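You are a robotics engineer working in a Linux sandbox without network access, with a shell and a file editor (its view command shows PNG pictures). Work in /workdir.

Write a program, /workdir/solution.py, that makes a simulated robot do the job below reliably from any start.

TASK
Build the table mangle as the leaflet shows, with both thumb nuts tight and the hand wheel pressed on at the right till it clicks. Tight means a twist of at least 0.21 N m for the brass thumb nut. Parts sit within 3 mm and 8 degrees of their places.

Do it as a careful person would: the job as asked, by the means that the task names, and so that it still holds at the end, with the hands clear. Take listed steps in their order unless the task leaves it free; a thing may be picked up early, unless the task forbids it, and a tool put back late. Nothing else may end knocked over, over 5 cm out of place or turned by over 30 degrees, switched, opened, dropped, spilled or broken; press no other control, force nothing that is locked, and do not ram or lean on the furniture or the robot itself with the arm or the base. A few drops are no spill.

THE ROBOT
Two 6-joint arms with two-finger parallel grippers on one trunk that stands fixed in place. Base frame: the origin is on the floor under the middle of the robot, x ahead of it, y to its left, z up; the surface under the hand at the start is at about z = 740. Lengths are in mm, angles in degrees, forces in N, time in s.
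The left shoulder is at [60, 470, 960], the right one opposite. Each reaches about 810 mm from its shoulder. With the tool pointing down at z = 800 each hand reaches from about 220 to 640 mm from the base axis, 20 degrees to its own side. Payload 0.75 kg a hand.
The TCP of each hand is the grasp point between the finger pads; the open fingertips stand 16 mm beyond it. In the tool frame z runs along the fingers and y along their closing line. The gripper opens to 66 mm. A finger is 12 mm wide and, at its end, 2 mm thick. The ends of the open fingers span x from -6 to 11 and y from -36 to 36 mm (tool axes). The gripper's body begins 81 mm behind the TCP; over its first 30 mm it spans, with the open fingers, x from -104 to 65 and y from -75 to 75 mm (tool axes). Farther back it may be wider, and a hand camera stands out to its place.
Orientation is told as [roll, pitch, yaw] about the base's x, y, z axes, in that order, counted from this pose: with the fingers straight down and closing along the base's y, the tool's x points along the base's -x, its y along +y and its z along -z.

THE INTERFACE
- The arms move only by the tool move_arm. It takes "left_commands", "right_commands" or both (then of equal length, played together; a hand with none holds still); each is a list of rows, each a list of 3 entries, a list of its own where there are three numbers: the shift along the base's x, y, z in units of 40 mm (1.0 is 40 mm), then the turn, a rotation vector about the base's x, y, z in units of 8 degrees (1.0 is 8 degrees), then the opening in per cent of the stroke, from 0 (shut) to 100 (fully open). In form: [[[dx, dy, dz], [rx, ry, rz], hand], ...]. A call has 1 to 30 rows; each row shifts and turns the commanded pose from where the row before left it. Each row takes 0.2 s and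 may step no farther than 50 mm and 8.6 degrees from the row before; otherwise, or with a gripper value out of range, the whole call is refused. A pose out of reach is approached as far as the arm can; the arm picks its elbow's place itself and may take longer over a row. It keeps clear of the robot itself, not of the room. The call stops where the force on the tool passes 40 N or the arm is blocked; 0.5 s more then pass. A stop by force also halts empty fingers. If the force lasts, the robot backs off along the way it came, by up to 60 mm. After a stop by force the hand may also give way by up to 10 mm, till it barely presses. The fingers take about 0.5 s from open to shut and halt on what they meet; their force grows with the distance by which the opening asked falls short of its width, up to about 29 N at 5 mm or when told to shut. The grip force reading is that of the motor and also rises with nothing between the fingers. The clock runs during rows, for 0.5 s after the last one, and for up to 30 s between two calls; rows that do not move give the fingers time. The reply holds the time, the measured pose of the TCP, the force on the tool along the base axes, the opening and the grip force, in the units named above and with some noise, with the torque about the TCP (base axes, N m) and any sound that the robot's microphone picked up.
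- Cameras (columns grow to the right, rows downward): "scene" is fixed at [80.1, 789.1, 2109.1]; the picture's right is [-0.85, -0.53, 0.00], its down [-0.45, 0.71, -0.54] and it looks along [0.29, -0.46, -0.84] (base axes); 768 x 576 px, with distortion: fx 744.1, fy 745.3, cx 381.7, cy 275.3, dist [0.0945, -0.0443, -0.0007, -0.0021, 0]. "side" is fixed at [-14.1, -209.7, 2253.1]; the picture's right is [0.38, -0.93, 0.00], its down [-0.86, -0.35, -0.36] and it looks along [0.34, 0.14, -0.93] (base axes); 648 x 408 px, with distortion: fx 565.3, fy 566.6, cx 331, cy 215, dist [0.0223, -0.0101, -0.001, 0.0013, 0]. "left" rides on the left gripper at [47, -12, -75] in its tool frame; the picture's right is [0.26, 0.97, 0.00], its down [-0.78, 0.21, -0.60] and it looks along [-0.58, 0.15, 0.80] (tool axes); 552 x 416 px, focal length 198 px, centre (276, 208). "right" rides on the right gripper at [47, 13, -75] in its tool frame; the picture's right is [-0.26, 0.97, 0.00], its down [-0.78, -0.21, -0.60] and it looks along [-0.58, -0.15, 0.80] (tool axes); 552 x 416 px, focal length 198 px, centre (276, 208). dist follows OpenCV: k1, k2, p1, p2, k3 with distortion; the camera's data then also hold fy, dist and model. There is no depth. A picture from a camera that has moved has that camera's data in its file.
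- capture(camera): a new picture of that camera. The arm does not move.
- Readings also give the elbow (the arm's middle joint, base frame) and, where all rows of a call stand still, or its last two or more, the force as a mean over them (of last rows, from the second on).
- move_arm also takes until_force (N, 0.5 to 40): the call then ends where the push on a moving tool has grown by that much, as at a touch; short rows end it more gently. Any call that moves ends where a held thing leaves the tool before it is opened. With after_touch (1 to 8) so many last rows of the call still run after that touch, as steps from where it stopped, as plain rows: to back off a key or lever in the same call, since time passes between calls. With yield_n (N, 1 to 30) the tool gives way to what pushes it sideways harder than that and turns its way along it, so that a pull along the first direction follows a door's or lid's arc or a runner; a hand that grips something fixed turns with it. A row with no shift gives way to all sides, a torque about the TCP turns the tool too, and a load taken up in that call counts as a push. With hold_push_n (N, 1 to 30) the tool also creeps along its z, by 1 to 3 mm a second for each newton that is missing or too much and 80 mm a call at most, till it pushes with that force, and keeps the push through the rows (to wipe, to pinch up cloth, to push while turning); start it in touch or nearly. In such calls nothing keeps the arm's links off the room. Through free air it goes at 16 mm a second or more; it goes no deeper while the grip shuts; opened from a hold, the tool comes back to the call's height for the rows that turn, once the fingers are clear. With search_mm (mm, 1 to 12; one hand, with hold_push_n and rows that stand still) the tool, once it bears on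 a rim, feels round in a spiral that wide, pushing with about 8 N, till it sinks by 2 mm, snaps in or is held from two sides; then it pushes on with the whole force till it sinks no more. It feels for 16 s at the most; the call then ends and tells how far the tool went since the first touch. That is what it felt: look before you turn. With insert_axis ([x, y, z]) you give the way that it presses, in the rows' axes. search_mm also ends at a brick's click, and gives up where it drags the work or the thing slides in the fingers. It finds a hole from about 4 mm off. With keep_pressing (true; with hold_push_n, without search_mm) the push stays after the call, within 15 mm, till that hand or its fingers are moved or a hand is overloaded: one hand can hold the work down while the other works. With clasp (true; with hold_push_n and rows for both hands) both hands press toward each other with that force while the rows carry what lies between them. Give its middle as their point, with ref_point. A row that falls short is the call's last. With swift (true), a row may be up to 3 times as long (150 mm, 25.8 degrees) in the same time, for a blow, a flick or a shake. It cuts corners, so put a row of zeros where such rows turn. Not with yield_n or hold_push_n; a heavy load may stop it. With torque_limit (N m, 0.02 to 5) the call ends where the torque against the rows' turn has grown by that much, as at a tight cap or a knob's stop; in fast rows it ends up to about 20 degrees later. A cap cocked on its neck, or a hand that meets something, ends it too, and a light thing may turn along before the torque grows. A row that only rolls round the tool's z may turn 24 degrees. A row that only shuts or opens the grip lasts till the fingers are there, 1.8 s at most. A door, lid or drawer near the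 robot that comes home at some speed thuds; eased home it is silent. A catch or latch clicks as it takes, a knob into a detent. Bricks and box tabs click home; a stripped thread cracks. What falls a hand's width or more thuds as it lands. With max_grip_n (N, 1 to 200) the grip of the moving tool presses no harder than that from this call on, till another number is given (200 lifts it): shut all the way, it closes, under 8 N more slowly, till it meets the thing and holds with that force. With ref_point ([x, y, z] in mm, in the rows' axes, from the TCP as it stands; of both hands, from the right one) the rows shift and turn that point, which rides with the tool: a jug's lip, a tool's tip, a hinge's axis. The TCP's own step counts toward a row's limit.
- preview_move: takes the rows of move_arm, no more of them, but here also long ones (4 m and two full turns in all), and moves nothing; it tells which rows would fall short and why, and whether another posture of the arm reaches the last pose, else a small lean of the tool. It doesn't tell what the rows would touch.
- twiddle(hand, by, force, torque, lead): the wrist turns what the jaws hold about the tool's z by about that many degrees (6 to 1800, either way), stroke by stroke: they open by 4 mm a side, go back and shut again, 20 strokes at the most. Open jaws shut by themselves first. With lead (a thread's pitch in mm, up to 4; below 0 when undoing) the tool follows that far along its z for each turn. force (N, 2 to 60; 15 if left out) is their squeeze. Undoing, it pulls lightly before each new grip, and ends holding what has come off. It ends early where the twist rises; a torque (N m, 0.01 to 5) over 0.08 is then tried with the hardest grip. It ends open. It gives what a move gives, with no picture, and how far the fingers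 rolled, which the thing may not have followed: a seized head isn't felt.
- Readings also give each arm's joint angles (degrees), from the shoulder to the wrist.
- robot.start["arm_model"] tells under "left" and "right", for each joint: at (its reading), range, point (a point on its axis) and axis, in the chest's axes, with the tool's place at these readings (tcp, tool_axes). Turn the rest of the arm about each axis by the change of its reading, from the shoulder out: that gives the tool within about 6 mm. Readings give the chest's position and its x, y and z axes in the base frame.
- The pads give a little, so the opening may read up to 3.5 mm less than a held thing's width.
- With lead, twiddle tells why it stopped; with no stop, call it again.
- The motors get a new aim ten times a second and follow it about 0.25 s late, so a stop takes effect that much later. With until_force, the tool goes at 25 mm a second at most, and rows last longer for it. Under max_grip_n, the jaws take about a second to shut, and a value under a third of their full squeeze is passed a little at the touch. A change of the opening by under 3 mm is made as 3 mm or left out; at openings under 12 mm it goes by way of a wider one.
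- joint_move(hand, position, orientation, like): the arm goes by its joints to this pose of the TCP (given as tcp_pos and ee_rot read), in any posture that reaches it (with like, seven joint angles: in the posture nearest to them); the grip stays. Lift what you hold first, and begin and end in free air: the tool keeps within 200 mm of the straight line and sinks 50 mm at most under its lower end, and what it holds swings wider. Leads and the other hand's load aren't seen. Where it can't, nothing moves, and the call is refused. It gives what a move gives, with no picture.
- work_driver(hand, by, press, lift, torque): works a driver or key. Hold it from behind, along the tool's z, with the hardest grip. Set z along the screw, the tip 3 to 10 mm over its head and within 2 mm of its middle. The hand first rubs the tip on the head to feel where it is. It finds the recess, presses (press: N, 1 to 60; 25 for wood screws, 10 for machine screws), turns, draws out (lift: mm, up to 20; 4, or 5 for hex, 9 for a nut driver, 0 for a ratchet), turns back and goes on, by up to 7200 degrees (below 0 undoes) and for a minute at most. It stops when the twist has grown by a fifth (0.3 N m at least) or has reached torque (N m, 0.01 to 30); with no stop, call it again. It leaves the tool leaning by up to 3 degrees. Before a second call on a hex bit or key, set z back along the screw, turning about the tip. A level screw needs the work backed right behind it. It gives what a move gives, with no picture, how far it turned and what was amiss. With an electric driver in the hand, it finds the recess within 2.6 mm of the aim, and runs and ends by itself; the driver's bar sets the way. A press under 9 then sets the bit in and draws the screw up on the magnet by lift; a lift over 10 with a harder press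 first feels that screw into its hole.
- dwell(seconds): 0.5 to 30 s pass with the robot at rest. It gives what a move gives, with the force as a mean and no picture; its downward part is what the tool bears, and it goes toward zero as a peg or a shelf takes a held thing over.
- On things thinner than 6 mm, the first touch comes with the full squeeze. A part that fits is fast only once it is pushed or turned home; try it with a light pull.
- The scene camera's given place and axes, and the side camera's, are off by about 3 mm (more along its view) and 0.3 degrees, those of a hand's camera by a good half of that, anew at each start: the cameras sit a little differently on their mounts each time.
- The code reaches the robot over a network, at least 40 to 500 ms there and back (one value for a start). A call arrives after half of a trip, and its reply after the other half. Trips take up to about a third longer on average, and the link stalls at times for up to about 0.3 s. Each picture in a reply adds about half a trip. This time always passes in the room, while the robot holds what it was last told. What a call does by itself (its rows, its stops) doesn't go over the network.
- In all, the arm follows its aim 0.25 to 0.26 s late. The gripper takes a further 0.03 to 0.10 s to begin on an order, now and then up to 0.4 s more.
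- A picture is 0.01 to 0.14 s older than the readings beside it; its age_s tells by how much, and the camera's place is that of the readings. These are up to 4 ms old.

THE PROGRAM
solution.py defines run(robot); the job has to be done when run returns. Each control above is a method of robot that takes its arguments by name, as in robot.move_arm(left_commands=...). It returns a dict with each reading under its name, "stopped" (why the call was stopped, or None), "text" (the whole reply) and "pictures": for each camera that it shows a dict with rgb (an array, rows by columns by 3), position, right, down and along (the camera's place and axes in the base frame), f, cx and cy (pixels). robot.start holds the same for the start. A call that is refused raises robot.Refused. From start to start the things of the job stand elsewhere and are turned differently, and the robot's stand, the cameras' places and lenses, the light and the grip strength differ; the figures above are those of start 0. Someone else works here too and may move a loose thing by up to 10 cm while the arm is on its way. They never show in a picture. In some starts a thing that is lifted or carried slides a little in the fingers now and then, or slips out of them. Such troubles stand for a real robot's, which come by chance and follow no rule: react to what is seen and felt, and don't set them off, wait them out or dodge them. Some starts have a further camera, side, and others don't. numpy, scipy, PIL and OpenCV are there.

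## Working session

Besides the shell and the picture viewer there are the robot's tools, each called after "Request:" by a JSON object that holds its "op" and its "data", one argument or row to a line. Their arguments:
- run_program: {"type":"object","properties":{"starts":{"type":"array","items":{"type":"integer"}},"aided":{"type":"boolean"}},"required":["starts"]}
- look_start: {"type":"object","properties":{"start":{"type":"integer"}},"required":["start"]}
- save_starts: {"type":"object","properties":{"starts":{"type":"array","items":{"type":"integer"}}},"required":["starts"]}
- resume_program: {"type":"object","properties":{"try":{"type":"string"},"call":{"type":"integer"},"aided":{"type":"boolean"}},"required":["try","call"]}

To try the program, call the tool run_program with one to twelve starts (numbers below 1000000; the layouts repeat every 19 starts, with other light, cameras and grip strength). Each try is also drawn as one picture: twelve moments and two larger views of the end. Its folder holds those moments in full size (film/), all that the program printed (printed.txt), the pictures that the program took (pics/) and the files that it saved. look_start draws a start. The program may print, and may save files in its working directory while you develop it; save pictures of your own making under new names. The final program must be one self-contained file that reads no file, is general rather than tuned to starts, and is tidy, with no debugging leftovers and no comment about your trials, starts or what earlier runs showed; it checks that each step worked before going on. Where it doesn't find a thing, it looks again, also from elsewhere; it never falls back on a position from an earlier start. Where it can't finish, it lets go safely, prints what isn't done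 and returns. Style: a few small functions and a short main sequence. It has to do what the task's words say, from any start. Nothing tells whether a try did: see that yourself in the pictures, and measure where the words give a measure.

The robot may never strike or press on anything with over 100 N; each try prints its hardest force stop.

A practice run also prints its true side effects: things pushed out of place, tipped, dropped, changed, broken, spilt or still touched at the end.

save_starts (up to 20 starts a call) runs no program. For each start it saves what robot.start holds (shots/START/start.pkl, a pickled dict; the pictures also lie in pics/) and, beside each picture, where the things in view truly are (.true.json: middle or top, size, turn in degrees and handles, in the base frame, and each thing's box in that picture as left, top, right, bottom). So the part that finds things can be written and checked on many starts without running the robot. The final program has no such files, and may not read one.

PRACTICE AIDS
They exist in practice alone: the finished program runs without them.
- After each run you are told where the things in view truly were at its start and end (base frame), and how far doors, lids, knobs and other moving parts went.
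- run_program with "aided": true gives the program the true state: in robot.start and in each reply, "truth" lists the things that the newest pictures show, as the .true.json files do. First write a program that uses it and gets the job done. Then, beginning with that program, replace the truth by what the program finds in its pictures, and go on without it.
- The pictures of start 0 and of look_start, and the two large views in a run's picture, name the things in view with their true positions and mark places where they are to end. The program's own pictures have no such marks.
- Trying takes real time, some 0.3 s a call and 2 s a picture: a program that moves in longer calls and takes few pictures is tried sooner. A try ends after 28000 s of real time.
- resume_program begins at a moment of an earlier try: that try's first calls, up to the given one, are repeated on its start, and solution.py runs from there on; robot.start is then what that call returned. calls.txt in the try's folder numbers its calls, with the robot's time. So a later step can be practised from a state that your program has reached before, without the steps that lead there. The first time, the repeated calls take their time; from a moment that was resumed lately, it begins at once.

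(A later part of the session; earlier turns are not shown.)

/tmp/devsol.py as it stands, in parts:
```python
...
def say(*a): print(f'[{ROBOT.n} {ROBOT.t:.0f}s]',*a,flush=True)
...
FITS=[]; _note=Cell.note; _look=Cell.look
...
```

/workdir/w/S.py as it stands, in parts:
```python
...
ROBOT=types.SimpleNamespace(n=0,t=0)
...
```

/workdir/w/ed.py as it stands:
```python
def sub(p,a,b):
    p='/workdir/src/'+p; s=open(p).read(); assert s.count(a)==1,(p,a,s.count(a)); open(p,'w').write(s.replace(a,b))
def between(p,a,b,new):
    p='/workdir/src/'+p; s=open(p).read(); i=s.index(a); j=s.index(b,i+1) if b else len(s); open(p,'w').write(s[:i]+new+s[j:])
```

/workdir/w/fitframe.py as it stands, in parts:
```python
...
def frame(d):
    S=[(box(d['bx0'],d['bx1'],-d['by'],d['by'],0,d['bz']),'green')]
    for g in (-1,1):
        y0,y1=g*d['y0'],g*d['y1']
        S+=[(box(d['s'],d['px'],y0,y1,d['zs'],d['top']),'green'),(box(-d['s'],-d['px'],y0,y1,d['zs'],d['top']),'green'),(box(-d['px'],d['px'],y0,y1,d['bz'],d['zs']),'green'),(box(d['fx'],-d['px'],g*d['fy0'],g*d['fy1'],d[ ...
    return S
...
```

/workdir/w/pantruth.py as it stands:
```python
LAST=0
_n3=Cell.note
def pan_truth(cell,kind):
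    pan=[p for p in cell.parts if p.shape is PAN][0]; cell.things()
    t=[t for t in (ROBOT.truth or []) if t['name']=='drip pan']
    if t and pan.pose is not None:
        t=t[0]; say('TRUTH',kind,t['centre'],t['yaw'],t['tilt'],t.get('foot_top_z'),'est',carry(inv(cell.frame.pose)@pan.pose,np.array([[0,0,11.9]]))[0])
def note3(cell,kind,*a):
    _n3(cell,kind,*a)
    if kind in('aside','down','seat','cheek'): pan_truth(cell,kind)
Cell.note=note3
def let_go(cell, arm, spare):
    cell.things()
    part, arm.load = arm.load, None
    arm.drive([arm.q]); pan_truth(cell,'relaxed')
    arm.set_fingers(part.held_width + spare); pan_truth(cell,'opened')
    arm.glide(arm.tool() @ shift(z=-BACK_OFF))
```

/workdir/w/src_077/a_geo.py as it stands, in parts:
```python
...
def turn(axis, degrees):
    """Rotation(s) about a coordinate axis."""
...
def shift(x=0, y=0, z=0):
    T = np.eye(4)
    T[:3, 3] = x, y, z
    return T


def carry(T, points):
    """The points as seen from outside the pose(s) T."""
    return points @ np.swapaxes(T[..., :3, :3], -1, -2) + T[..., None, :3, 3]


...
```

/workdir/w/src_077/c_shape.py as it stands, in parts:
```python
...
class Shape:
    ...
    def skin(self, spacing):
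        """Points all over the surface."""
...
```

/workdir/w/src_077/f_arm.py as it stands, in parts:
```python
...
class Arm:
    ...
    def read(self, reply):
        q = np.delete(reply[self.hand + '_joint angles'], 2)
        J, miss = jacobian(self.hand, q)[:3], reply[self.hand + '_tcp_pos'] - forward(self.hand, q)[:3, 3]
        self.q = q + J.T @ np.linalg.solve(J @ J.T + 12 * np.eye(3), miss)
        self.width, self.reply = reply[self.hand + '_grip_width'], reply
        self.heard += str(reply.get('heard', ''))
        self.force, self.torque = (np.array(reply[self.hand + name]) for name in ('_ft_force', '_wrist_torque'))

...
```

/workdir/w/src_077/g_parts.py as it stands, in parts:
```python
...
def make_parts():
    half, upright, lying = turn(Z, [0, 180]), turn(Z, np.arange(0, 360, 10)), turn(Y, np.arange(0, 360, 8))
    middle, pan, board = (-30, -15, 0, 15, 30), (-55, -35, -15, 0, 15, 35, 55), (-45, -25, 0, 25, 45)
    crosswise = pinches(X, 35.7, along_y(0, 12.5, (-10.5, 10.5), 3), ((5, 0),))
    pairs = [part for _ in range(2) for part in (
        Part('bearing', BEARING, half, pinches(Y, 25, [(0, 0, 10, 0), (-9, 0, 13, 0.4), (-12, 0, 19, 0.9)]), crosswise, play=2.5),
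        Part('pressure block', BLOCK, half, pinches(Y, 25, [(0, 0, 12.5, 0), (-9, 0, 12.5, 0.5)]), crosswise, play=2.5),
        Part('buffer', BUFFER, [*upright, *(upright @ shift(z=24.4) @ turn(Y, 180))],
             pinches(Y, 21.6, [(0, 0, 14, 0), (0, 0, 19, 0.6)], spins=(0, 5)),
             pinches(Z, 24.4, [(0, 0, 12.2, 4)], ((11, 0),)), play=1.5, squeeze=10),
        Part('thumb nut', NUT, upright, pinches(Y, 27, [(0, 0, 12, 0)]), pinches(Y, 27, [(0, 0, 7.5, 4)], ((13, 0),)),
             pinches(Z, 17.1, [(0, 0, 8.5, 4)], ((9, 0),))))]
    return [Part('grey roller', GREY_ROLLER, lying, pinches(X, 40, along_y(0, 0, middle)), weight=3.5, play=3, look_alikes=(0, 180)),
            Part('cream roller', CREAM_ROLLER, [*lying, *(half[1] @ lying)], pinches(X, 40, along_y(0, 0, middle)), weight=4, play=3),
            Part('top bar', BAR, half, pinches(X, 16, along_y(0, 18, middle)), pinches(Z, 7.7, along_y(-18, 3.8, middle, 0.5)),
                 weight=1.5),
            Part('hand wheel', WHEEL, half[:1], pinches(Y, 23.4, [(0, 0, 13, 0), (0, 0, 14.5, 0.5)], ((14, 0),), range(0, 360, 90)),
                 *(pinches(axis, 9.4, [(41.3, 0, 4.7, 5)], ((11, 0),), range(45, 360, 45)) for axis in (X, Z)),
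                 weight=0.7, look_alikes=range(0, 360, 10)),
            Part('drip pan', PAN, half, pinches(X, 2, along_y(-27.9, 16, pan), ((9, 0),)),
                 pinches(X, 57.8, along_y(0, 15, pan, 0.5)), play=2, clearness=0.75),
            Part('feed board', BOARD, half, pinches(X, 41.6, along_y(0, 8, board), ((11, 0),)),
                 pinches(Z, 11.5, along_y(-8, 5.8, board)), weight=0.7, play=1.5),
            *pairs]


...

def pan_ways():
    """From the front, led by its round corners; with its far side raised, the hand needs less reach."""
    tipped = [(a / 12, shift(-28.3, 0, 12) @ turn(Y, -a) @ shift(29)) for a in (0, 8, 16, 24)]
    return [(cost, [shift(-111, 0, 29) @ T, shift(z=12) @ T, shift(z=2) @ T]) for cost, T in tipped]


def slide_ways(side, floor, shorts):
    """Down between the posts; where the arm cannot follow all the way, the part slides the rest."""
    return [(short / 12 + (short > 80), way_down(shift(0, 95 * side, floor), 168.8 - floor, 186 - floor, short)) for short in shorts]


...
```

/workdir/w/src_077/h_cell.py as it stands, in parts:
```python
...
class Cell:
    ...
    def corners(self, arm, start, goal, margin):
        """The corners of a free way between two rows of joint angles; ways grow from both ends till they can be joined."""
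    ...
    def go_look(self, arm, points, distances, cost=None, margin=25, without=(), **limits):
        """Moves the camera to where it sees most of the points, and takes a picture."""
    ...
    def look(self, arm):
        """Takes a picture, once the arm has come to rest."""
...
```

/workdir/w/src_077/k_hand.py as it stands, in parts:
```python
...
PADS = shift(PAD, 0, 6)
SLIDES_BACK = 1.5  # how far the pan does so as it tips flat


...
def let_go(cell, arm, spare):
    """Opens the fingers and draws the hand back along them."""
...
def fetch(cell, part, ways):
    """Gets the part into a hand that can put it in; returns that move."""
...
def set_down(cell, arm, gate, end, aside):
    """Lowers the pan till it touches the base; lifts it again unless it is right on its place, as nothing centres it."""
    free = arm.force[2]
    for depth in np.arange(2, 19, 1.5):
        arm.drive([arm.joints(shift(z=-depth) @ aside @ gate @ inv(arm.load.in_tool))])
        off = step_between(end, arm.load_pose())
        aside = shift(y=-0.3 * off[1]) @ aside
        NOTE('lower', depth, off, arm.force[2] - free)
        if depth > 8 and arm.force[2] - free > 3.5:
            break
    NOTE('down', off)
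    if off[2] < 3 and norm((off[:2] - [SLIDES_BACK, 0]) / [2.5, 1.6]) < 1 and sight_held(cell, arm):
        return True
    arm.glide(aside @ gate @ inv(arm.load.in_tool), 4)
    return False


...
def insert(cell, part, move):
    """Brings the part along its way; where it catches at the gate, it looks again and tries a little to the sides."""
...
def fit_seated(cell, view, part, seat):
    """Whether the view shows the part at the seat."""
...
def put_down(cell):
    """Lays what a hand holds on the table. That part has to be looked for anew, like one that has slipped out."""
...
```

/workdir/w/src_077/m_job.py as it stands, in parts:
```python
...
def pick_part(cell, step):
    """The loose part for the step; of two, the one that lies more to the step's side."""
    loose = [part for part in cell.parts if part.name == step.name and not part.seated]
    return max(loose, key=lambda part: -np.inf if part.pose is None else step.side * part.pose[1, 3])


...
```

```bash
cd /workdir && cat src/j_find.py && grep -n 'class Fit' -A75 src/e_vision.py
```

```text
# ---------------------------------------------------------------- finding the parts

ROUGHLY_LYING, LYING = np.array([5, 5, 1.5, 0.4, 0.4, 8]), np.array([2.5, 2.5, 1.5, 0.4, 0.4, 4])


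def fit_lying(part, pose, views, others, doubt):
    """Fits a part that lies on the table, also turned in the ways that look much alike."""
    body = Body(part.shape, pose)
    fit = best_fit(body, views, others, doubt, shift(*body.middle()))
    if len(part.look_alikes) > 1:
        bodies = [Body(part.shape, fit.pose @ T) for T in part.look_alikes]
        body = max(bodies, key=lambda body: sum(evidence(body, view, others) for view in views))
        fit = Fit(body, views, others, ROUGHLY_LYING, shift(*body.middle()), (3, 3, 2, 2))
    return fit


def depths(points, bodies):
    """How deep each point lies within the bodies."""
    return -np.min([body.shape.gap(carry(inv(body.pose), points), 0) for body in bodies], axis=0)


def overlaps(body, others):
    """Whether the body takes up the place of others; a large one may lie partly on top of them."""
    deep, twins = depths(carry(body.pose, body.shape.skin(5)), others), [o for o in others if o.shape is body.shape]
    return (((deep > 0).mean() > 0.25 if body.shape.radius > 40 else deep.max() > 3)
            or any(norm(twin.middle() - body.middle()) < 18 for twin in twins))


def views_of(body, views, others):
    """The views that show most of the body."""
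    return [view for view in views if view.shows(carry(body.pose, body.shape.skin(10)), others).mean() > 0.6]


def search(cell, part, views, rest, places):
    """Fits of the part, lying so, at those of the places where the views show its colour best; with merits, best first."""
    others, fits = cell.things() + [Body(LEAFLET_ZONE, cell.frame.pose)], []
    found = [(colour, pose, view) for view in views for colour, pose in spot(view, part.shape, rest, places, others)]
    found.sort(key=lambda item: -item[0])
    yaws = (0, 90, 180, 270) if rest[2, 2] < 0.99 else (0, 90) if part.shape in (BEARING, BLOCK) else (0,)
    for colour, pose, view in found[:6]:
        if colour > found[0][0] - 0.25 and all(norm(pose[:3, 3] - fit.pose[:3, 3]) > 6 for _, fit in fits):
            near = [view] + [other for other in views_of(Body(part.shape, pose), views, others) if other is not view]
            for yaw in yaws:
                fit = fit_lying(part, pose @ inv(rest) @ turn(Z, yaw) @ rest, near, cell.things(), ROUGHLY_LYING)
                fits.append(((fit.score + 0.3 * colour) / part.clearness, fit))
    may_jut_out = part.last_seen is not None and part.shape.radius > 40
    taken = cell.things() + ([] if may_jut_out else [Body(OFF_TABLE, cell.table.pose)])
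    fits = sorted([(merit, fit) for merit, fit in fits if not overlaps(fit.body, taken)], key=lambda pair: -pair[0])
    NOTE('search', part, fits)
    return fits


def search_beside(cell, roller, views):
    """Fits of a roller on either side of the other one, with merits; their rest holds them side by side."""
    others = cell.things()
    bodies = [Body(roller.shape, other.pose @ shift(x)) for other in others if other.shape in ROLLERS for x in (-84.4, 84.4)]
    fits = [fit_lying(roller, body.pose, views_of(body, views, others), others, ROUGHLY_LYING) for body in bodies]
    NOTE('beside', [round(fit.score, 2) for fit in fits])
    return [(fit.score + 0.25, fit) for fit in fits]


def table_places(cell, part):
    step = max(3, part.shape.radius / 14)
    x, y = np.meshgrid(np.arange(-254, 310, step), np.arange(-640, 640, step))
    return np.dstack([x, y, 0 * x]) + cell.table.pose[:3, 3]


def landing_places(cell, part):
    """Places on the table, and on the flat things that lie on it."""
    places = table_places(cell, part)
    covered = depths(places.reshape(-1, 3) + [0, 0, 6], cell.things()).reshape(places.shape[:2]) > 0
    return places + np.multiply.outer(covered, [0, 0, 11])


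def arm_for(cell, y):
    """The arm that is nearer to y, with the other one out of its way."""
    arm = cell.arms['left' if y > 30 else 'right']
    cell.park(cell.other(arm))
    return arm


def rest_under(a, b):
    """The pose of the rest that holds both rollers."""
    axis, middle = a.pose[:3, 1], (a.pose + b.pose)[:3, 3] / 2
    return shift(*middle) @ inv(a.rests[0]) @ turn(Z, np.degrees(np.arctan2(-axis[0], axis[1])))


def find_parts(cell):
    """Takes stock of the table; looks again from elsewhere for what is missing."""
    views, rollers = [], [part for part in cell.parts if part.shape in ROLLERS]
    for tour in ((-250, -50, 150, 400), (480, 280, 0, -170), (-320, -100, 100, 340)):
        views += [cell.overview(arm_for(cell, y), y) for y in tour]
        for part in [part for part in cell.parts if part.pose is None]:
            fits = search(cell, part, views, part.rests[0], table_places(cell, part))
            fits += search_beside(cell, part, views) if part in rollers else []
            merit, fit = max(fits, key=lambda pair: pair[0], default=(0, None))
            if merit > 0.68:
                part.pose = shift(z=(cell.table.pose @ part.rests[0] - fit.pose)[2, 3]) @ fit.pose
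            if all(roller.pose is not None for roller in rollers):
                cell.rest.pose = cell.rest_home = rest_under(*rollers)
        if all(part.pose is not None for part in cell.parts):
            cell.unseen = [Body(LEAFLET_ZONE, cell.frame.pose)]
            return
    raise Trouble('not found: ' + ', '.join(part.name for part in cell.parts if part.pose is None))


def fit_propped(cell, body, views):
    """Fits a part that lies about where the body does, but may be raised and tilted by things under it."""
    size = np.ptp(body.shape.corners, axis=0)
    doubt = np.r_[7, 7, 7, np.degrees(np.arctan2(15, np.sqrt(size @ size - size ** 2)))]
    for scale, lift in ((1, 5), (0.6, 0), (0.3, 0)):
        body = Body(body.shape, shift(z=lift) @ body.pose)
        fit = best_fit(body, views, cell.things(), scale * doubt, body.pose @ shift(*body.shape.corners.mean(0)), (5, 3, 2, 2))
        body = fit.body
    return fit


def inspect(cell, part, guess):
    """Looks from near by at where the guess lies; returns the best fit of the part there, lying in any way, if there is one."""
    arm, points = arm_for(cell, guess.middle()[1]), carry(guess.pose, part.shape.skin(10))
    views = [cell.go_look(arm, points, part.shape.radius + np.array([110, 190]), steepest=a, flattest=b)
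             for a, b in ((85, 55), (45, 25))]

    def merit(fit):
        return sum(evidence(fit.body, view, cell.things()) for view in views) + 0.04 * fit.expected * (fit.pose[2, 2] > 0.9)

    places = landing_places(cell, part)
    places = places[None, norm((places - guess.middle())[..., :2], axis=2) < 15 + part.shape.radius]
    found = [[fit for _, fit in search(cell, part, views, rest, places)] for rest in part.rests]
    if not (flat := [max(fits, key=merit) for fits in found if fits]):
        return []
    best, propped = max(flat, key=merit), max((fit_propped(cell, fit.body, views) for fit in flat), key=merit)
    NOTE('flat', part, views[1], best)
    NOTE('propped', part, views[1], propped)
    NOTE('merits', [round(merit(f)) for f in flat], round(merit(propped)), best.expected, best.body.middle(), propped.body.middle())
    lead = 0.08 if (propped.body.middle() - best.body.middle())[2] > 3.5 else 0.15
    if merit(propped) > merit(best) + lead * best.expected and not overlaps(propped.body, cell.things()):
        best = propped
    best.pose[2, 3] += max(cell.table.pose[2, 3] - carry(best.pose, part.shape.points)[:, 2].min(), 0)
    return [best] if best.expected > 100 else []


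def find_again(cell, part):
    """Looks for a part that has gone, first around where it was last seen; a doubtful find counts once nothing better turns up."""
    views, tried, finds = [], [], []
    for offset in (0, -90, 90, -200, 200, -400, 400, 40, -40):
        y = int(np.clip(part.last_seen[1] + offset, -330, 480))
        views.append(cell.overview(arm_for(cell, y), y))
        rests, places = part.rests[:1 if len(views) < 2 else None], landing_places(cell, part)
        found = [pair for rest in rests for pair in search(cell, part, views[-2:], rest, places)]
        tried = [(place, count) for place, count in tried if count > len(views) - 5]
        enough = max(0.68 - 0.025 * len(views), 0.5) * part.clearness
        for merit, fit in sorted(found, key=lambda pair: -pair[0]):
            if (merit > max(0.7 - 0.07 * len(views), 0.45) and all(find.score < enough for find in finds)
                    and all(norm(fit.body.middle() - place) > 20 for place, _ in tried)):
                tried.append((fit.body.middle(), len(views)))
                with contextlib.suppress(NoWay):
                    finds += inspect(cell, part, fit.body)
        if any(find.score >= enough for find in finds):
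            part.pose = max(finds, key=lambda find: find.score).pose
            return
    raise Trouble(f'the {part.name} was not found')
155:class Fit:
156-    """Moves a body so that its edges meet those in the views.
157-
158-    doubt tells how far it may be off in shift and turn, along the axes of the pose pivot."""
159-
160-    def __init__(self, body, views, others, doubt, pivot, reaches=(3, 2, 2), step=np.zeros(6)):
161-        self.pivot, self.step = pivot, step
162-        self.body = Body(body.shape, pivot @ pose_of(step) @ inv(pivot) @ body.pose)
163-        self.prior = self.weight = np.diag(1 / np.maximum(doubt, 1e-3) ** 2)
164-        self.expected, self.score = 0, 0
165-        for reach in reaches:
166-            matches = [m for m in (self.match(view, others, reach) for view in views) if m]
167-            for _ in range(3):
168-                self.improve(matches, reach)
169-                self.body.pose = self.pivot @ pose_of(self.step) @ inv(self.pivot) @ body.pose
170-            self.expected = sum(m[4] for m in matches)
171-            self.met = sum((abs(self.misses(*m[:4])) < reach / 2).sum() for m in matches)
172-            self.score = self.met / (self.expected + 10)
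173-        self.pose = self.body.pose
174-
175-    def match(self, view, others, reach):
176-        points, pixels, normals, inner = outline(view, self.body, others, reach)
177-        if len(points) > 5:
178-            offset, found = find_edges(view, pixels, normals, inner, reach)
179-            return view, points[found], normals[found], (pixels + offset[:, None] * normals)[found], len(points)
180-
181-    def misses(self, view, points, normals, targets):
182-        return ((targets - view.pixels(carry(self.body.pose, points))) * normals).sum(1)
183-
184-    def improve(self, matches, reach):
185-        """One robust Gauss-Newton step."""
186-        self.weight, pull = self.prior.copy(), -self.prior @ self.step
187-        for view, points, normals, targets, count in matches:
188-            miss, world = self.misses(view, points, normals, targets), carry(self.body.pose, points)
189-            local = carry(inv(view.pose), world)
190-            slope = np.c_[normals, -(normals * local[:, :2]).sum(1) / local[:, 2]] * view.focal / local[:, 2:]
191-            slope = slope @ view.pose[:3, :3].T @ self.pivot[:3, :3]
192-            J = np.c_[slope, np.radians(np.cross(carry(inv(self.pivot), world) - self.step[:3], slope))]
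193-            w = 1 / (1 + (miss / (0.3 * reach)) ** 2) / (0.3 * reach) ** 2 / max(1, count / 40)
194-            self.weight += J.T @ (J * w[:, None])
195-            pull += J.T @ (miss * w)
196-        self.step = self.step + np.linalg.solve(self.weight, pull)
197-
198-
199-def best_fit(body, views, others, doubt, pivot, reaches=(3, 3, 2, 2)):
200-    """Like Fit, but begun from the most promising of many trial steps."""
201-    random, starts = np.random.default_rng(0), [np.zeros(6)]
202-    outlines = [(view, *outline(view, body, others, 3)) for view in views]
203-    outlines = [(view, *(a[::len(a) // 120 + 1] for a in arrays)) for view, *arrays in outlines if len(arrays[0]) > 5]
204-
205-    def merit(steps):
206-        poses, total = pivot @ pose_of(steps) @ inv(pivot) @ body.pose, -0.004 * ((steps / doubt) ** 2).sum(1)
207-        for view, points, _, normals, inner in outlines:
208-            within, beyond = (view.pixels(carry(poses, points)) + s * normals for s in (-1.8, 1.8))
209-            fit = np.tanh(norm(np.sqrt(sample(view.rgb, within)) - np.sqrt(sample(view.rgb, beyond)), axis=2) / 2)
210-            for colour in set(inner) & set(COLOURS):
211-                a, b = (sample(view.share(colour), pixels[:, inner == colour]) for pixels in (within, beyond))
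212-                fit[:, inner == colour] += 0.7 * (a - b) + 0.3 * a
213-            total += fit.mean(1) / len(outlines)
214-        return total
215-
216-    steps = random.normal(size=(1500, 6)) * doubt
217-    steps = steps[np.argsort(-merit(steps))[:25]]
218-    for scale in (0.25, 0.1):
219-        trials = steps[:, None] + random.normal(size=(len(steps), 40, 6)) * doubt * scale
220-        merits = merit(trials.reshape(-1, 6)).reshape(len(steps), -1)
221-        steps = trials[np.arange(len(steps)), merits.argmax(1)][np.argsort(-merits.max(1))]
222-    for step in steps:
223-        if len(starts) < 4 and all(norm((step - start) / doubt) > 0.8 for start in starts[1:]):
224-            starts.append(step)
225-    fits = [Fit(body, views, others, doubt, pivot, reaches, step) for step in starts]
226-    return max(fits, key=lambda fit: fit.score + 0.5 * merit(fit.step[None])[0])
227-
228-
229-def cautious_fit(body, views, others, usual, wide, pivot, reaches=(3, 2, 2)):
230-    """A fit within the usual doubt, unless one within the wide doubt is clearly better."""
```

```bash
cd /workdir && cat > /tmp/e.py <<'EOF'
exec(open('/workdir/w/ed.py').read())
sub('k_hand.py','norm((off[:2] - [SLIDES_BACK, 0]) / [2.5, 1.6]) < 1','norm(off[:2]) < 1.4')
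sub('k_hand.py','''SLIDES_BACK = 1.5  # how far the pan does so as it tips flat
''','')
between('g_parts.py','def pan_ways():','def slide_ways(','''def pan_ways():
    """From the front, led by its round corners.

    With its far side raised, the hand needs less reach; the pan then slides back a little as it tips flat."""
    tipped = [(a / 12, shift(back - 29, 0, 12) @ turn(Y, -a) @ shift(29)) for a, back in ((0, 0), (8, 1.3), (16, 2.2), (24, 2.7))]
    return [(cost, [shift(-112, 0, 29) @ T, shift(-1.5, 0, 12) @ T, shift(z=2) @ T]) for cost, T in tipped]


''')
EOF
python /tmp/e.py; grep -n 'def pan_ways' -A10 src/g_parts.py
cat > w/panexp.py <<'EOF'
def carry_out(cell, step):
    part, seat = pick_part(cell, step), cell.frame.pose @ step.seat
    for bias in (0, 4.5, -4, 3, 0):
        ways = [(cost, shift(bias) @ cell.frame.pose @ np.array(way)) for cost, way in step.ways]
        try:
            put_down(cell)
            move = fetch(cell, part, ways); insert(cell, part, move); let_go(cell, move.arm, 22); arm=move.arm
            say('BIAS',bias)
            for j in range(5):
                view = cell.look(arm) if j==0 else cell.go_look(arm, carry(seat, part.shape.skin(12)), (130, 200), flattest=(0,15,35,55,55)[j], steepest=(0,35,55,85,85)[j])
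                fit_seated(cell, view, part, seat)
                FITS[-1]['truth']=[t for t in ROBOT.truth if t['name']=='drip pan']; FITS[-1]['j']=j
        except Trouble as t: say('TROUBLE',t)
EOF
w/go.sh "$(cat w/pantruth.py w/panexp.py)"; cat w/F.py
```

```text
95:def pan_ways():
96-    """From the front, led by its round corners.
97-
98-    With its far side raised, the hand needs less reach; the pan then slides back a little as it tips flat."""
99-    tipped = [(a / 12, shift(back - 29, 0, 12) @ turn(Y, -a) @ shift(29)) for a, back in ((0, 0), (8, 1.3), (16, 2.2), (24, 2.7))]
100-    return [(cost, [shift(-112, 0, 29) @ T, shift(-1.5, 0, 12) @ T, shift(z=2) @ T]) for cost, T in tipped]
101-
102-
103-def slide_ways(side, floor, shorts):
104-    """Down between the posts; where the arm cannot follow all the way, the part slides the rest."""
105-    return [(short / 12 + (short > 80), way_down(shift(0, 95 * side, floor), 168.8 - floor, 186 - floor, short)) for short in shorts]
2403 lines
"offline access to recorded fits"
exec(open('/workdir/w/S.py').read()); load=lambda p:pickle.load(open(p,'rb'))
import glob
def load_log(run): return [e for f in sorted(glob.glob(f'/workdir/runs/{run}/log*.pkl')) for e in load(f)]
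PARTS=make_parts()
class Run:
    def __init__(s,run):
        s.name=run; s.calls=[e for e in load_log(run) if 'refused' not in e[2]]; s.fits=load(f'/workdir/runs/{run}/fits.pkl')
    def view(s,f,first=True):
        v=View.__new__(View); v.__dict__.update(f['view']); v.rgb=np.float32(cv2.imdecode(s.calls[v.n][2]['pictures'][v.hand]['rgb'],1)); v.shares={}
        if first: v.pose=v.first_pose
        logs=np.log(cv2.GaussianBlur(v.rgb,(0,0),0.6)+6); v.tones=np.float32(np.dstack([logs[...,0]-logs[...,1],logs[...,2]-logs[...,1],logs[...,1]])-v.level)
        return v
    def screens(s,f):
        return ([] if f['kind']=='frame' else [Body(FRAME,f['frame'])])+[Body(p.shape,T) for i,(p,T) in enumerate(zip(PARTS,f['poses'])) if T is not None and i!=f['part']]
    def grasps(s):
        "lists: loose fits, then held fits / events"
        out=[]; loose=[]
        for f in s.fits:
            if f['kind']=='loose': loose=(loose+[f])[-2:]
            elif f['kind']=='width': out.append((loose,[]))
            elif out and f['kind'] in('held','poke','frame','misfit'): out[-1][1].append(f)
        return out
    def truth(s,f):
        L=[t for t in s.calls[f['view']['n']][2].get('truth') or [] if SH.get(t['name']) is PARTS[f['part']].shape]
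        m=Body(PARTS[f['part']].shape,f['pose']).middle()
        return min(L,key=lambda t:norm(t['centre']-m),default=None)
def view_at(R,c,n):
    "the view of call n, with the cell's arms set as they were"
    r=next(R.calls[k][2] for k in range(n,-1,-1) if 'left_tcp_pos' in R.calls[k][2])
    for a in c.arms.values(): a.read(r); a.drift=np.eye(4); a.load=None
    (h,p),=R.calls[n][2]['pictures'].items(); a=c.arms[h]
    v=View(a,{**p,'rgb':cv2.imdecode(p['rgb'],1)}); v.balance(c.table.pose,a.table_tone); return v
```

Request:
{"op": "run_program", "data": {
  "starts": [177,176,166],
  "aided": true
}}

```text
start 177: the program ran to its end; ended at 380 s after 262 calls; force stops 0; side effects: none; picture: runs/078_start177/film.png
truly, at the start (base frame, mm): drip pan middle [436.0, -271.0, 752.0], turned -80.0 degrees; wooden bearing middle [406.0, 271.0, 753.0], turned -59.0 degrees; pressure block middle [461.0, 168.0, 754.0], turned -83.0 degrees; rubber buffer middle [506.0, -192.0, 752.0], turned -88.0 degrees; wooden bearing middle [389.0, 177.0, 753.0], turned -110.0 degrees; pressure block middle [381.0, 58.0, 754.0], turned -102.0 degrees; rubber buffer middle [475.0, -32.0, 752.0], turned -126.0 degrees; grey roller middle [775.0, 299.0, 768.0], turned -152.0 degrees; cream roller middle [694.0, 271.0, 768.0], turned 28.0 degrees; top bar middle [524.0, 339.0, 753.0], turned -117.0 degrees; feed board middle [372.0, 459.0, 746.0], turned -93.0 degrees; brass thumb nut middle [596.0, -118.0, 748.0], turned -79.0 degrees; brass thumb nut middle [426.0, -145.0, 748.0], turned -70.0 degrees; hand wheel middle [598.0, -295.0, 757.0], turned -108.0 degrees
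truly, at the end (base frame, mm): drip pan middle [591.0, 100.0, 764.0], turned -90.0 degrees; wooden bearing middle [406.0, 271.0, 753.0], turned -59.0 degrees; pressure block middle [461.0, 168.0, 754.0], turned -83.0 degrees; rubber buffer middle [506.0, -192.0, 752.0], turned -88.0 degrees; wooden bearing middle [389.0, 177.0, 753.0], turned -110.0 degrees; pressure block middle [381.0, 58.0, 754.0], turned -102.0 degrees; rubber buffer middle [475.0, -32.0, 752.0], turned -126.0 degrees; grey roller middle [775.0, 299.0, 768.0], turned -152.0 degrees; cream roller middle [694.0, 271.0, 768.0], turned 28.0 degrees; top bar middle [524.0, 339.0, 753.0], turned -117.0 degrees; feed board middle [372.0, 459.0, 746.0], turned -93.0 degrees; brass thumb nut middle [596.0, -118.0, 748.0], turned -79.0 degrees; brass thumb nut middle [460.0, -99.0, 748.0], turned -69.0 degrees; hand wheel middle [598.0, -295.0, 757.0], turned -108.0 degrees; roller rest middle [731.0, 291.0, 748.0], turned -62.0 degrees; mangle leaflet middle [834.0, -246.0, 873.0], turned -78.0 degrees

start 176: the program ran to its end; ended at 500 s after 404 calls; force stops 0; side effects: none; picture: runs/078_start176/film.png
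truly, at the start (base frame, mm): drip pan middle [433.0, -281.0, 752.0], turned -87.0 degrees; wooden bearing middle [531.0, 242.0, 753.0], turned -123.0 degrees; pressure block middle [485.0, 90.0, 754.0], turned -110.0 degrees; rubber buffer middle [511.0, 14.0, 752.0], turned -110.0 degrees; wooden bearing middle [469.0, 179.0, 753.0], turned -59.0 degrees; pressure block middle [433.0, -43.0, 754.0], turned -124.0 degrees; rubber buffer middle [425.0, 28.0, 752.0], turned -103.0 degrees; grey roller middle [706.0, 375.0, 768.0], turned -172.0 degrees; cream roller middle [620.0, 378.0, 768.0], turned 8.0 degrees; top bar middle [526.0, 425.0, 753.0], turned -85.0 degrees; feed board middle [420.0, 422.0, 746.0], turned -92.0 degrees; brass thumb nut middle [555.0, -201.0, 748.0], turned -106.0 degrees; brass thumb nut middle [588.0, -280.0, 748.0], turned -86.0 degrees; hand wheel middle [665.0, -178.0, 757.0], turned -66.0 degrees
truly, at the end (base frame, mm): drip pan middle [639.0, 99.0, 764.0], turned -90.0 degrees; wooden bearing middle [531.0, 242.0, 753.0], turned -123.0 degrees; pressure block middle [485.0, 90.0, 754.0], turned -110.0 degrees; rubber buffer middle [511.0, 14.0, 752.0], turned -110.0 degrees; wooden bearing middle [469.0, 179.0, 753.0], turned -59.0 degrees; pressure block middle [433.0, -43.0, 754.0], turned -124.0 degrees; rubber buffer middle [425.0, 28.0, 752.0], turned -103.0 degrees; grey roller middle [706.0, 375.0, 768.0], turned -172.0 degrees; cream roller middle [620.0, 378.0, 768.0], turned 8.0 degrees; top bar middle [526.0, 425.0, 753.0], turned -85.0 degrees; feed board middle [420.0, 422.0, 746.0], turned -92.0 degrees; brass thumb nut middle [555.0, -201.0, 748.0], turned -106.0 degrees; brass thumb nut middle [588.0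, -280.0, 748.0], turned -86.0 degrees; hand wheel middle [665.0, -178.0, 757.0], turned -66.0 degrees; roller rest middle [662.0, 384.0, 748.0], turned -82.0 degrees; mangle leaflet middle [847.0, -181.0, 873.0], turned -92.0 degrees

start 166: the program ran to its end; ended at 341 s after 224 calls; force stops 0; side effects: none; picture: runs/078_start166/film.png
truly, at the start (base frame, mm): drip pan middle [435.0, -274.0, 752.0], turned -82.0 degrees; wooden bearing middle [378.0, 265.0, 753.0], turned -115.0 degrees; pressure block middle [375.0, 80.0, 754.0], turned -64.0 degrees; rubber buffer middle [377.0, 29.0, 752.0], turned -62.0 degrees; wooden bearing middle [450.0, 195.0, 753.0], turned -61.0 degrees; pressure block middle [434.0, 85.0, 754.0], turned -81.0 degrees; rubber buffer middle [578.0, -101.0, 752.0], turned -56.0 degrees; grey roller middle [759.0, 393.0, 768.0], turned 170.0 degrees; cream roller middle [678.0, 422.0, 768.0], turned -10.0 degrees; top bar middle [535.0, 453.0, 753.0], turned -74.0 degrees; feed board middle [406.0, 472.0, 746.0], turned -86.0 degrees; brass thumb nut middle [516.0, -100.0, 748.0], turned -112.0 degrees; brass thumb nut middle [512.0, -204.0, 748.0], turned -85.0 degrees; hand wheel middle [618.0, -285.0, 757.0], turned -85.0 degrees
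truly, at the end (base frame, mm): drip pan middle [590.0, 100.0, 764.0], turned -89.0 degrees; wooden bearing middle [378.0, 265.0, 753.0], turned -115.0 degrees; pressure block middle [375.0, 80.0, 754.0], turned -64.0 degrees; rubber buffer middle [377.0, 29.0, 752.0], turned -62.0 degrees; wooden bearing middle [450.0, 195.0, 753.0], turned -61.0 degrees; pressure block middle [434.0, 85.0, 754.0], turned -81.0 degrees; rubber buffer middle [578.0, -101.0, 752.0], turned -56.0 degrees; grey roller middle [759.0, 393.0, 768.0], turned 170.0 degrees; cream roller middle [678.0, 422.0, 768.0], turned -10.0 degrees; top bar middle [535.0, 453.0, 753.0], turned -74.0 degrees; feed board middle [406.0, 472.0, 746.0], turned -86.0 degrees; brass thumb nut middle [516.0, -100.0, 748.0], turned -112.0 degrees; brass thumb nut middle [512.0, -204.0, 748.0], turned -85.0 degrees; hand wheel middle [618.0, -285.0, 757.0], turned -85.0 degrees; roller rest middle [720.0, 415.0, 748.0], turned -100.0 degrees
```

```bash
cd /workdir && for s in 177 176 166; do echo "=== $s"; grep -E 'BIAS|TROUBLE|TRUTH (down|opened)|\] down|put:|\] seat|Error|line' runs/078_start$s/printed.txt | sed -E 's/ sd \[.*//; s/ +/ /g; s/^\[([0-9]+) [0-9]+s\]/\1/; s/\.0,/,/g' | cut -c1-130; done
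```

```text
=== 177
127 TRUTH opened [381, -78, 752.0] -110.0 0 [740, 764.0] est [-208.3 -179.4 10.9]
146 put:l c2.3 w2 t14 az-57v L9 z18
217 down [ 1.8 -1.1 -4.5 -0.2 -0.2 0.1]
217 TRUTH down [591, 99, 768.0] -89.0 8 [752, 784.0] est [ 1.1 -1.1 25.4]
239 down [ 0.2 -0.7 -4.5 0. -0.4 0.2]
239 TRUTH down [589, 99, 768.0] -89.0 8 [752, 784.0] est [-0.5 -0.7 25.3]
242 TRUTH opened [591, 100, 764.0] -90.0 0 [752, 776.0] est [-0.6 -0.7 25.4]
243 BIAS 0
246 seat drip pan left 0.71 306 [ 0.8 -0.6 0.1 -0.1 2. -0. ]
252 seat drip pan left 0.63 342 [ 2.1 -0.5 -0.6 0.2 0.2 0.1]
256 seat drip pan left 0.59 362 [ 1.7 -0.8 -0.1 0.2 -0.2 0. ]
259 seat drip pan left 0.70 357 [ 0.6 -1.1 0.2 -0.1 -0.4 -0.7]
262 seat drip pan left 0.70 362 [ 0.5 -0.5 0.1 -0.5 2.7 0.1]
262 TROUBLE no way to bring the drip pan to its place
262 TROUBLE no way to bring the drip pan to its place
262 TROUBLE no way to bring the drip pan to its place
262 TROUBLE no way to bring the drip pan to its place
=== 176
134 put:l c3.1 w2 t30 az-39^ L11 z26
197 down [ 1.4 -1.3 -3.9 -0.4 -0.6 -0.2]
197 TRUTH down [636, 99, 775.0] -90.0 25 [752, 798.0] est [-3.4 -1.2 32.7]
225 down [ 1.9 -0.9 -3.8 -0.3 -0.7 -0.2]
225 TRUTH down [637, 99, 775.0] -90.0 25 [752, 798.0] est [-2.9 -0.9 32.8]
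256 down [ 0.3 -1.4 -4.2 -0.2 -0.1 -0.2]
256 TRUTH down [635, 99, 775.0] -90.0 25 [752, 798.0] est [-4.4 -1.3 32.5]
286 down [-0.3 -1.5 -3.8 -0.3 -0.4 -0.1]
286 TRUTH down [634, 99, 775.0] -90.0 25 [752, 798.0] est [-5. -1.4 32.8]
318 down [ 3.3 -0.8 -4.3 -0.2 -0.2 0.1]
318 TRUTH down [638, 99, 775.0] -89.0 25 [752, 798.0] est [-1.4 -0.8 32.3]
351 down [ 2.7 -0.7 -4. -0.2 -0.5 -0.1]
351 TRUTH down [638, 99, 775.0] -90.0 25 [752, 798.0] est [-2.1 -0.6 32.6]
379 down [-0.2 -0.9 -3.9 -0.2 -0.4 -0.1]
379 TRUTH down [634, 99, 775.0] -90.0 25 [752, 798.0] est [-4.9 -0.8 32.8]
382 TRUTH opened [639, 99, 764.0] -90.0 0 [752, 776.0] est [-5. -0.8 32.7]
383 BIAS 0
384 seat drip pan left 0.65 228 [-1.2 -0.5 -1.7 -1.5 1.8 -0.9]
391 seat drip pan left 0.60 374 [ 0.7 -1.1 0. 0.7 -0.6 0.1]
396 seat drip pan left 0.61 365 [-1. -1.3 -1.1 0.4 0.8 0.4]
401 seat drip pan left 0.69 325 [-0.6 -0.9 0. 0.9 -1.2 0.2]
404 seat drip pan left 0.65 300 [-1.6 -1. -1.3 0.2 1.4 -0.1]
404 TROUBLE no way to bring the drip pan to its place
404 TROUBLE no way to bring the drip pan to its place
404 TROUBLE no way to bring the drip pan to its place
404 TROUBLE no way to bring the drip pan to its place
=== 166
119 TRUTH opened [371, -90, 752.0] -91.0 0 [740, 764.0] est [-219.7 -188.6 9.6]
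137 put:l c2.4 w2 t14 az-58v L9 z18
204 down [ 0.4 -0.2 -2.8 -0.1 -0. 0. ]
204 TRUTH down [590, 100, 768.0] -90.0 7 [752, 783.0] est [-0.3 -0.2 27. ]
207 TRUTH opened [590, 100, 764.0] -89.0 0 [752, 776.0] est [-0.3 -0.2 27.1]
208 BIAS 0
209 seat drip pan left 0.64 275 [-0.5 0.3 1.3 0.4 -0.5 0.9]
215 seat drip pan left 0.61 325 [ 0.8 0.7 -0.8 0.3 0.4 0.4]
218 seat drip pan left 0.49 265 [-0.4 -0.3 -0.4 0.3 1.3 0.8]
221 seat drip pan left 0.63 375 [ 0.5 0.2 -1.5 0.7 -1.1 0.7]
224 seat drip pan left 0.65 360 [-0.8 0.3 0.1 1.3 2.8 0.5]
224 TROUBLE no way to bring the drip pan to its place
224 TROUBLE no way to bring the drip pan to its place
224 TROUBLE no way to bring the drip pan to its place
224 TROUBLE no way to bring the drip pan to its place
```

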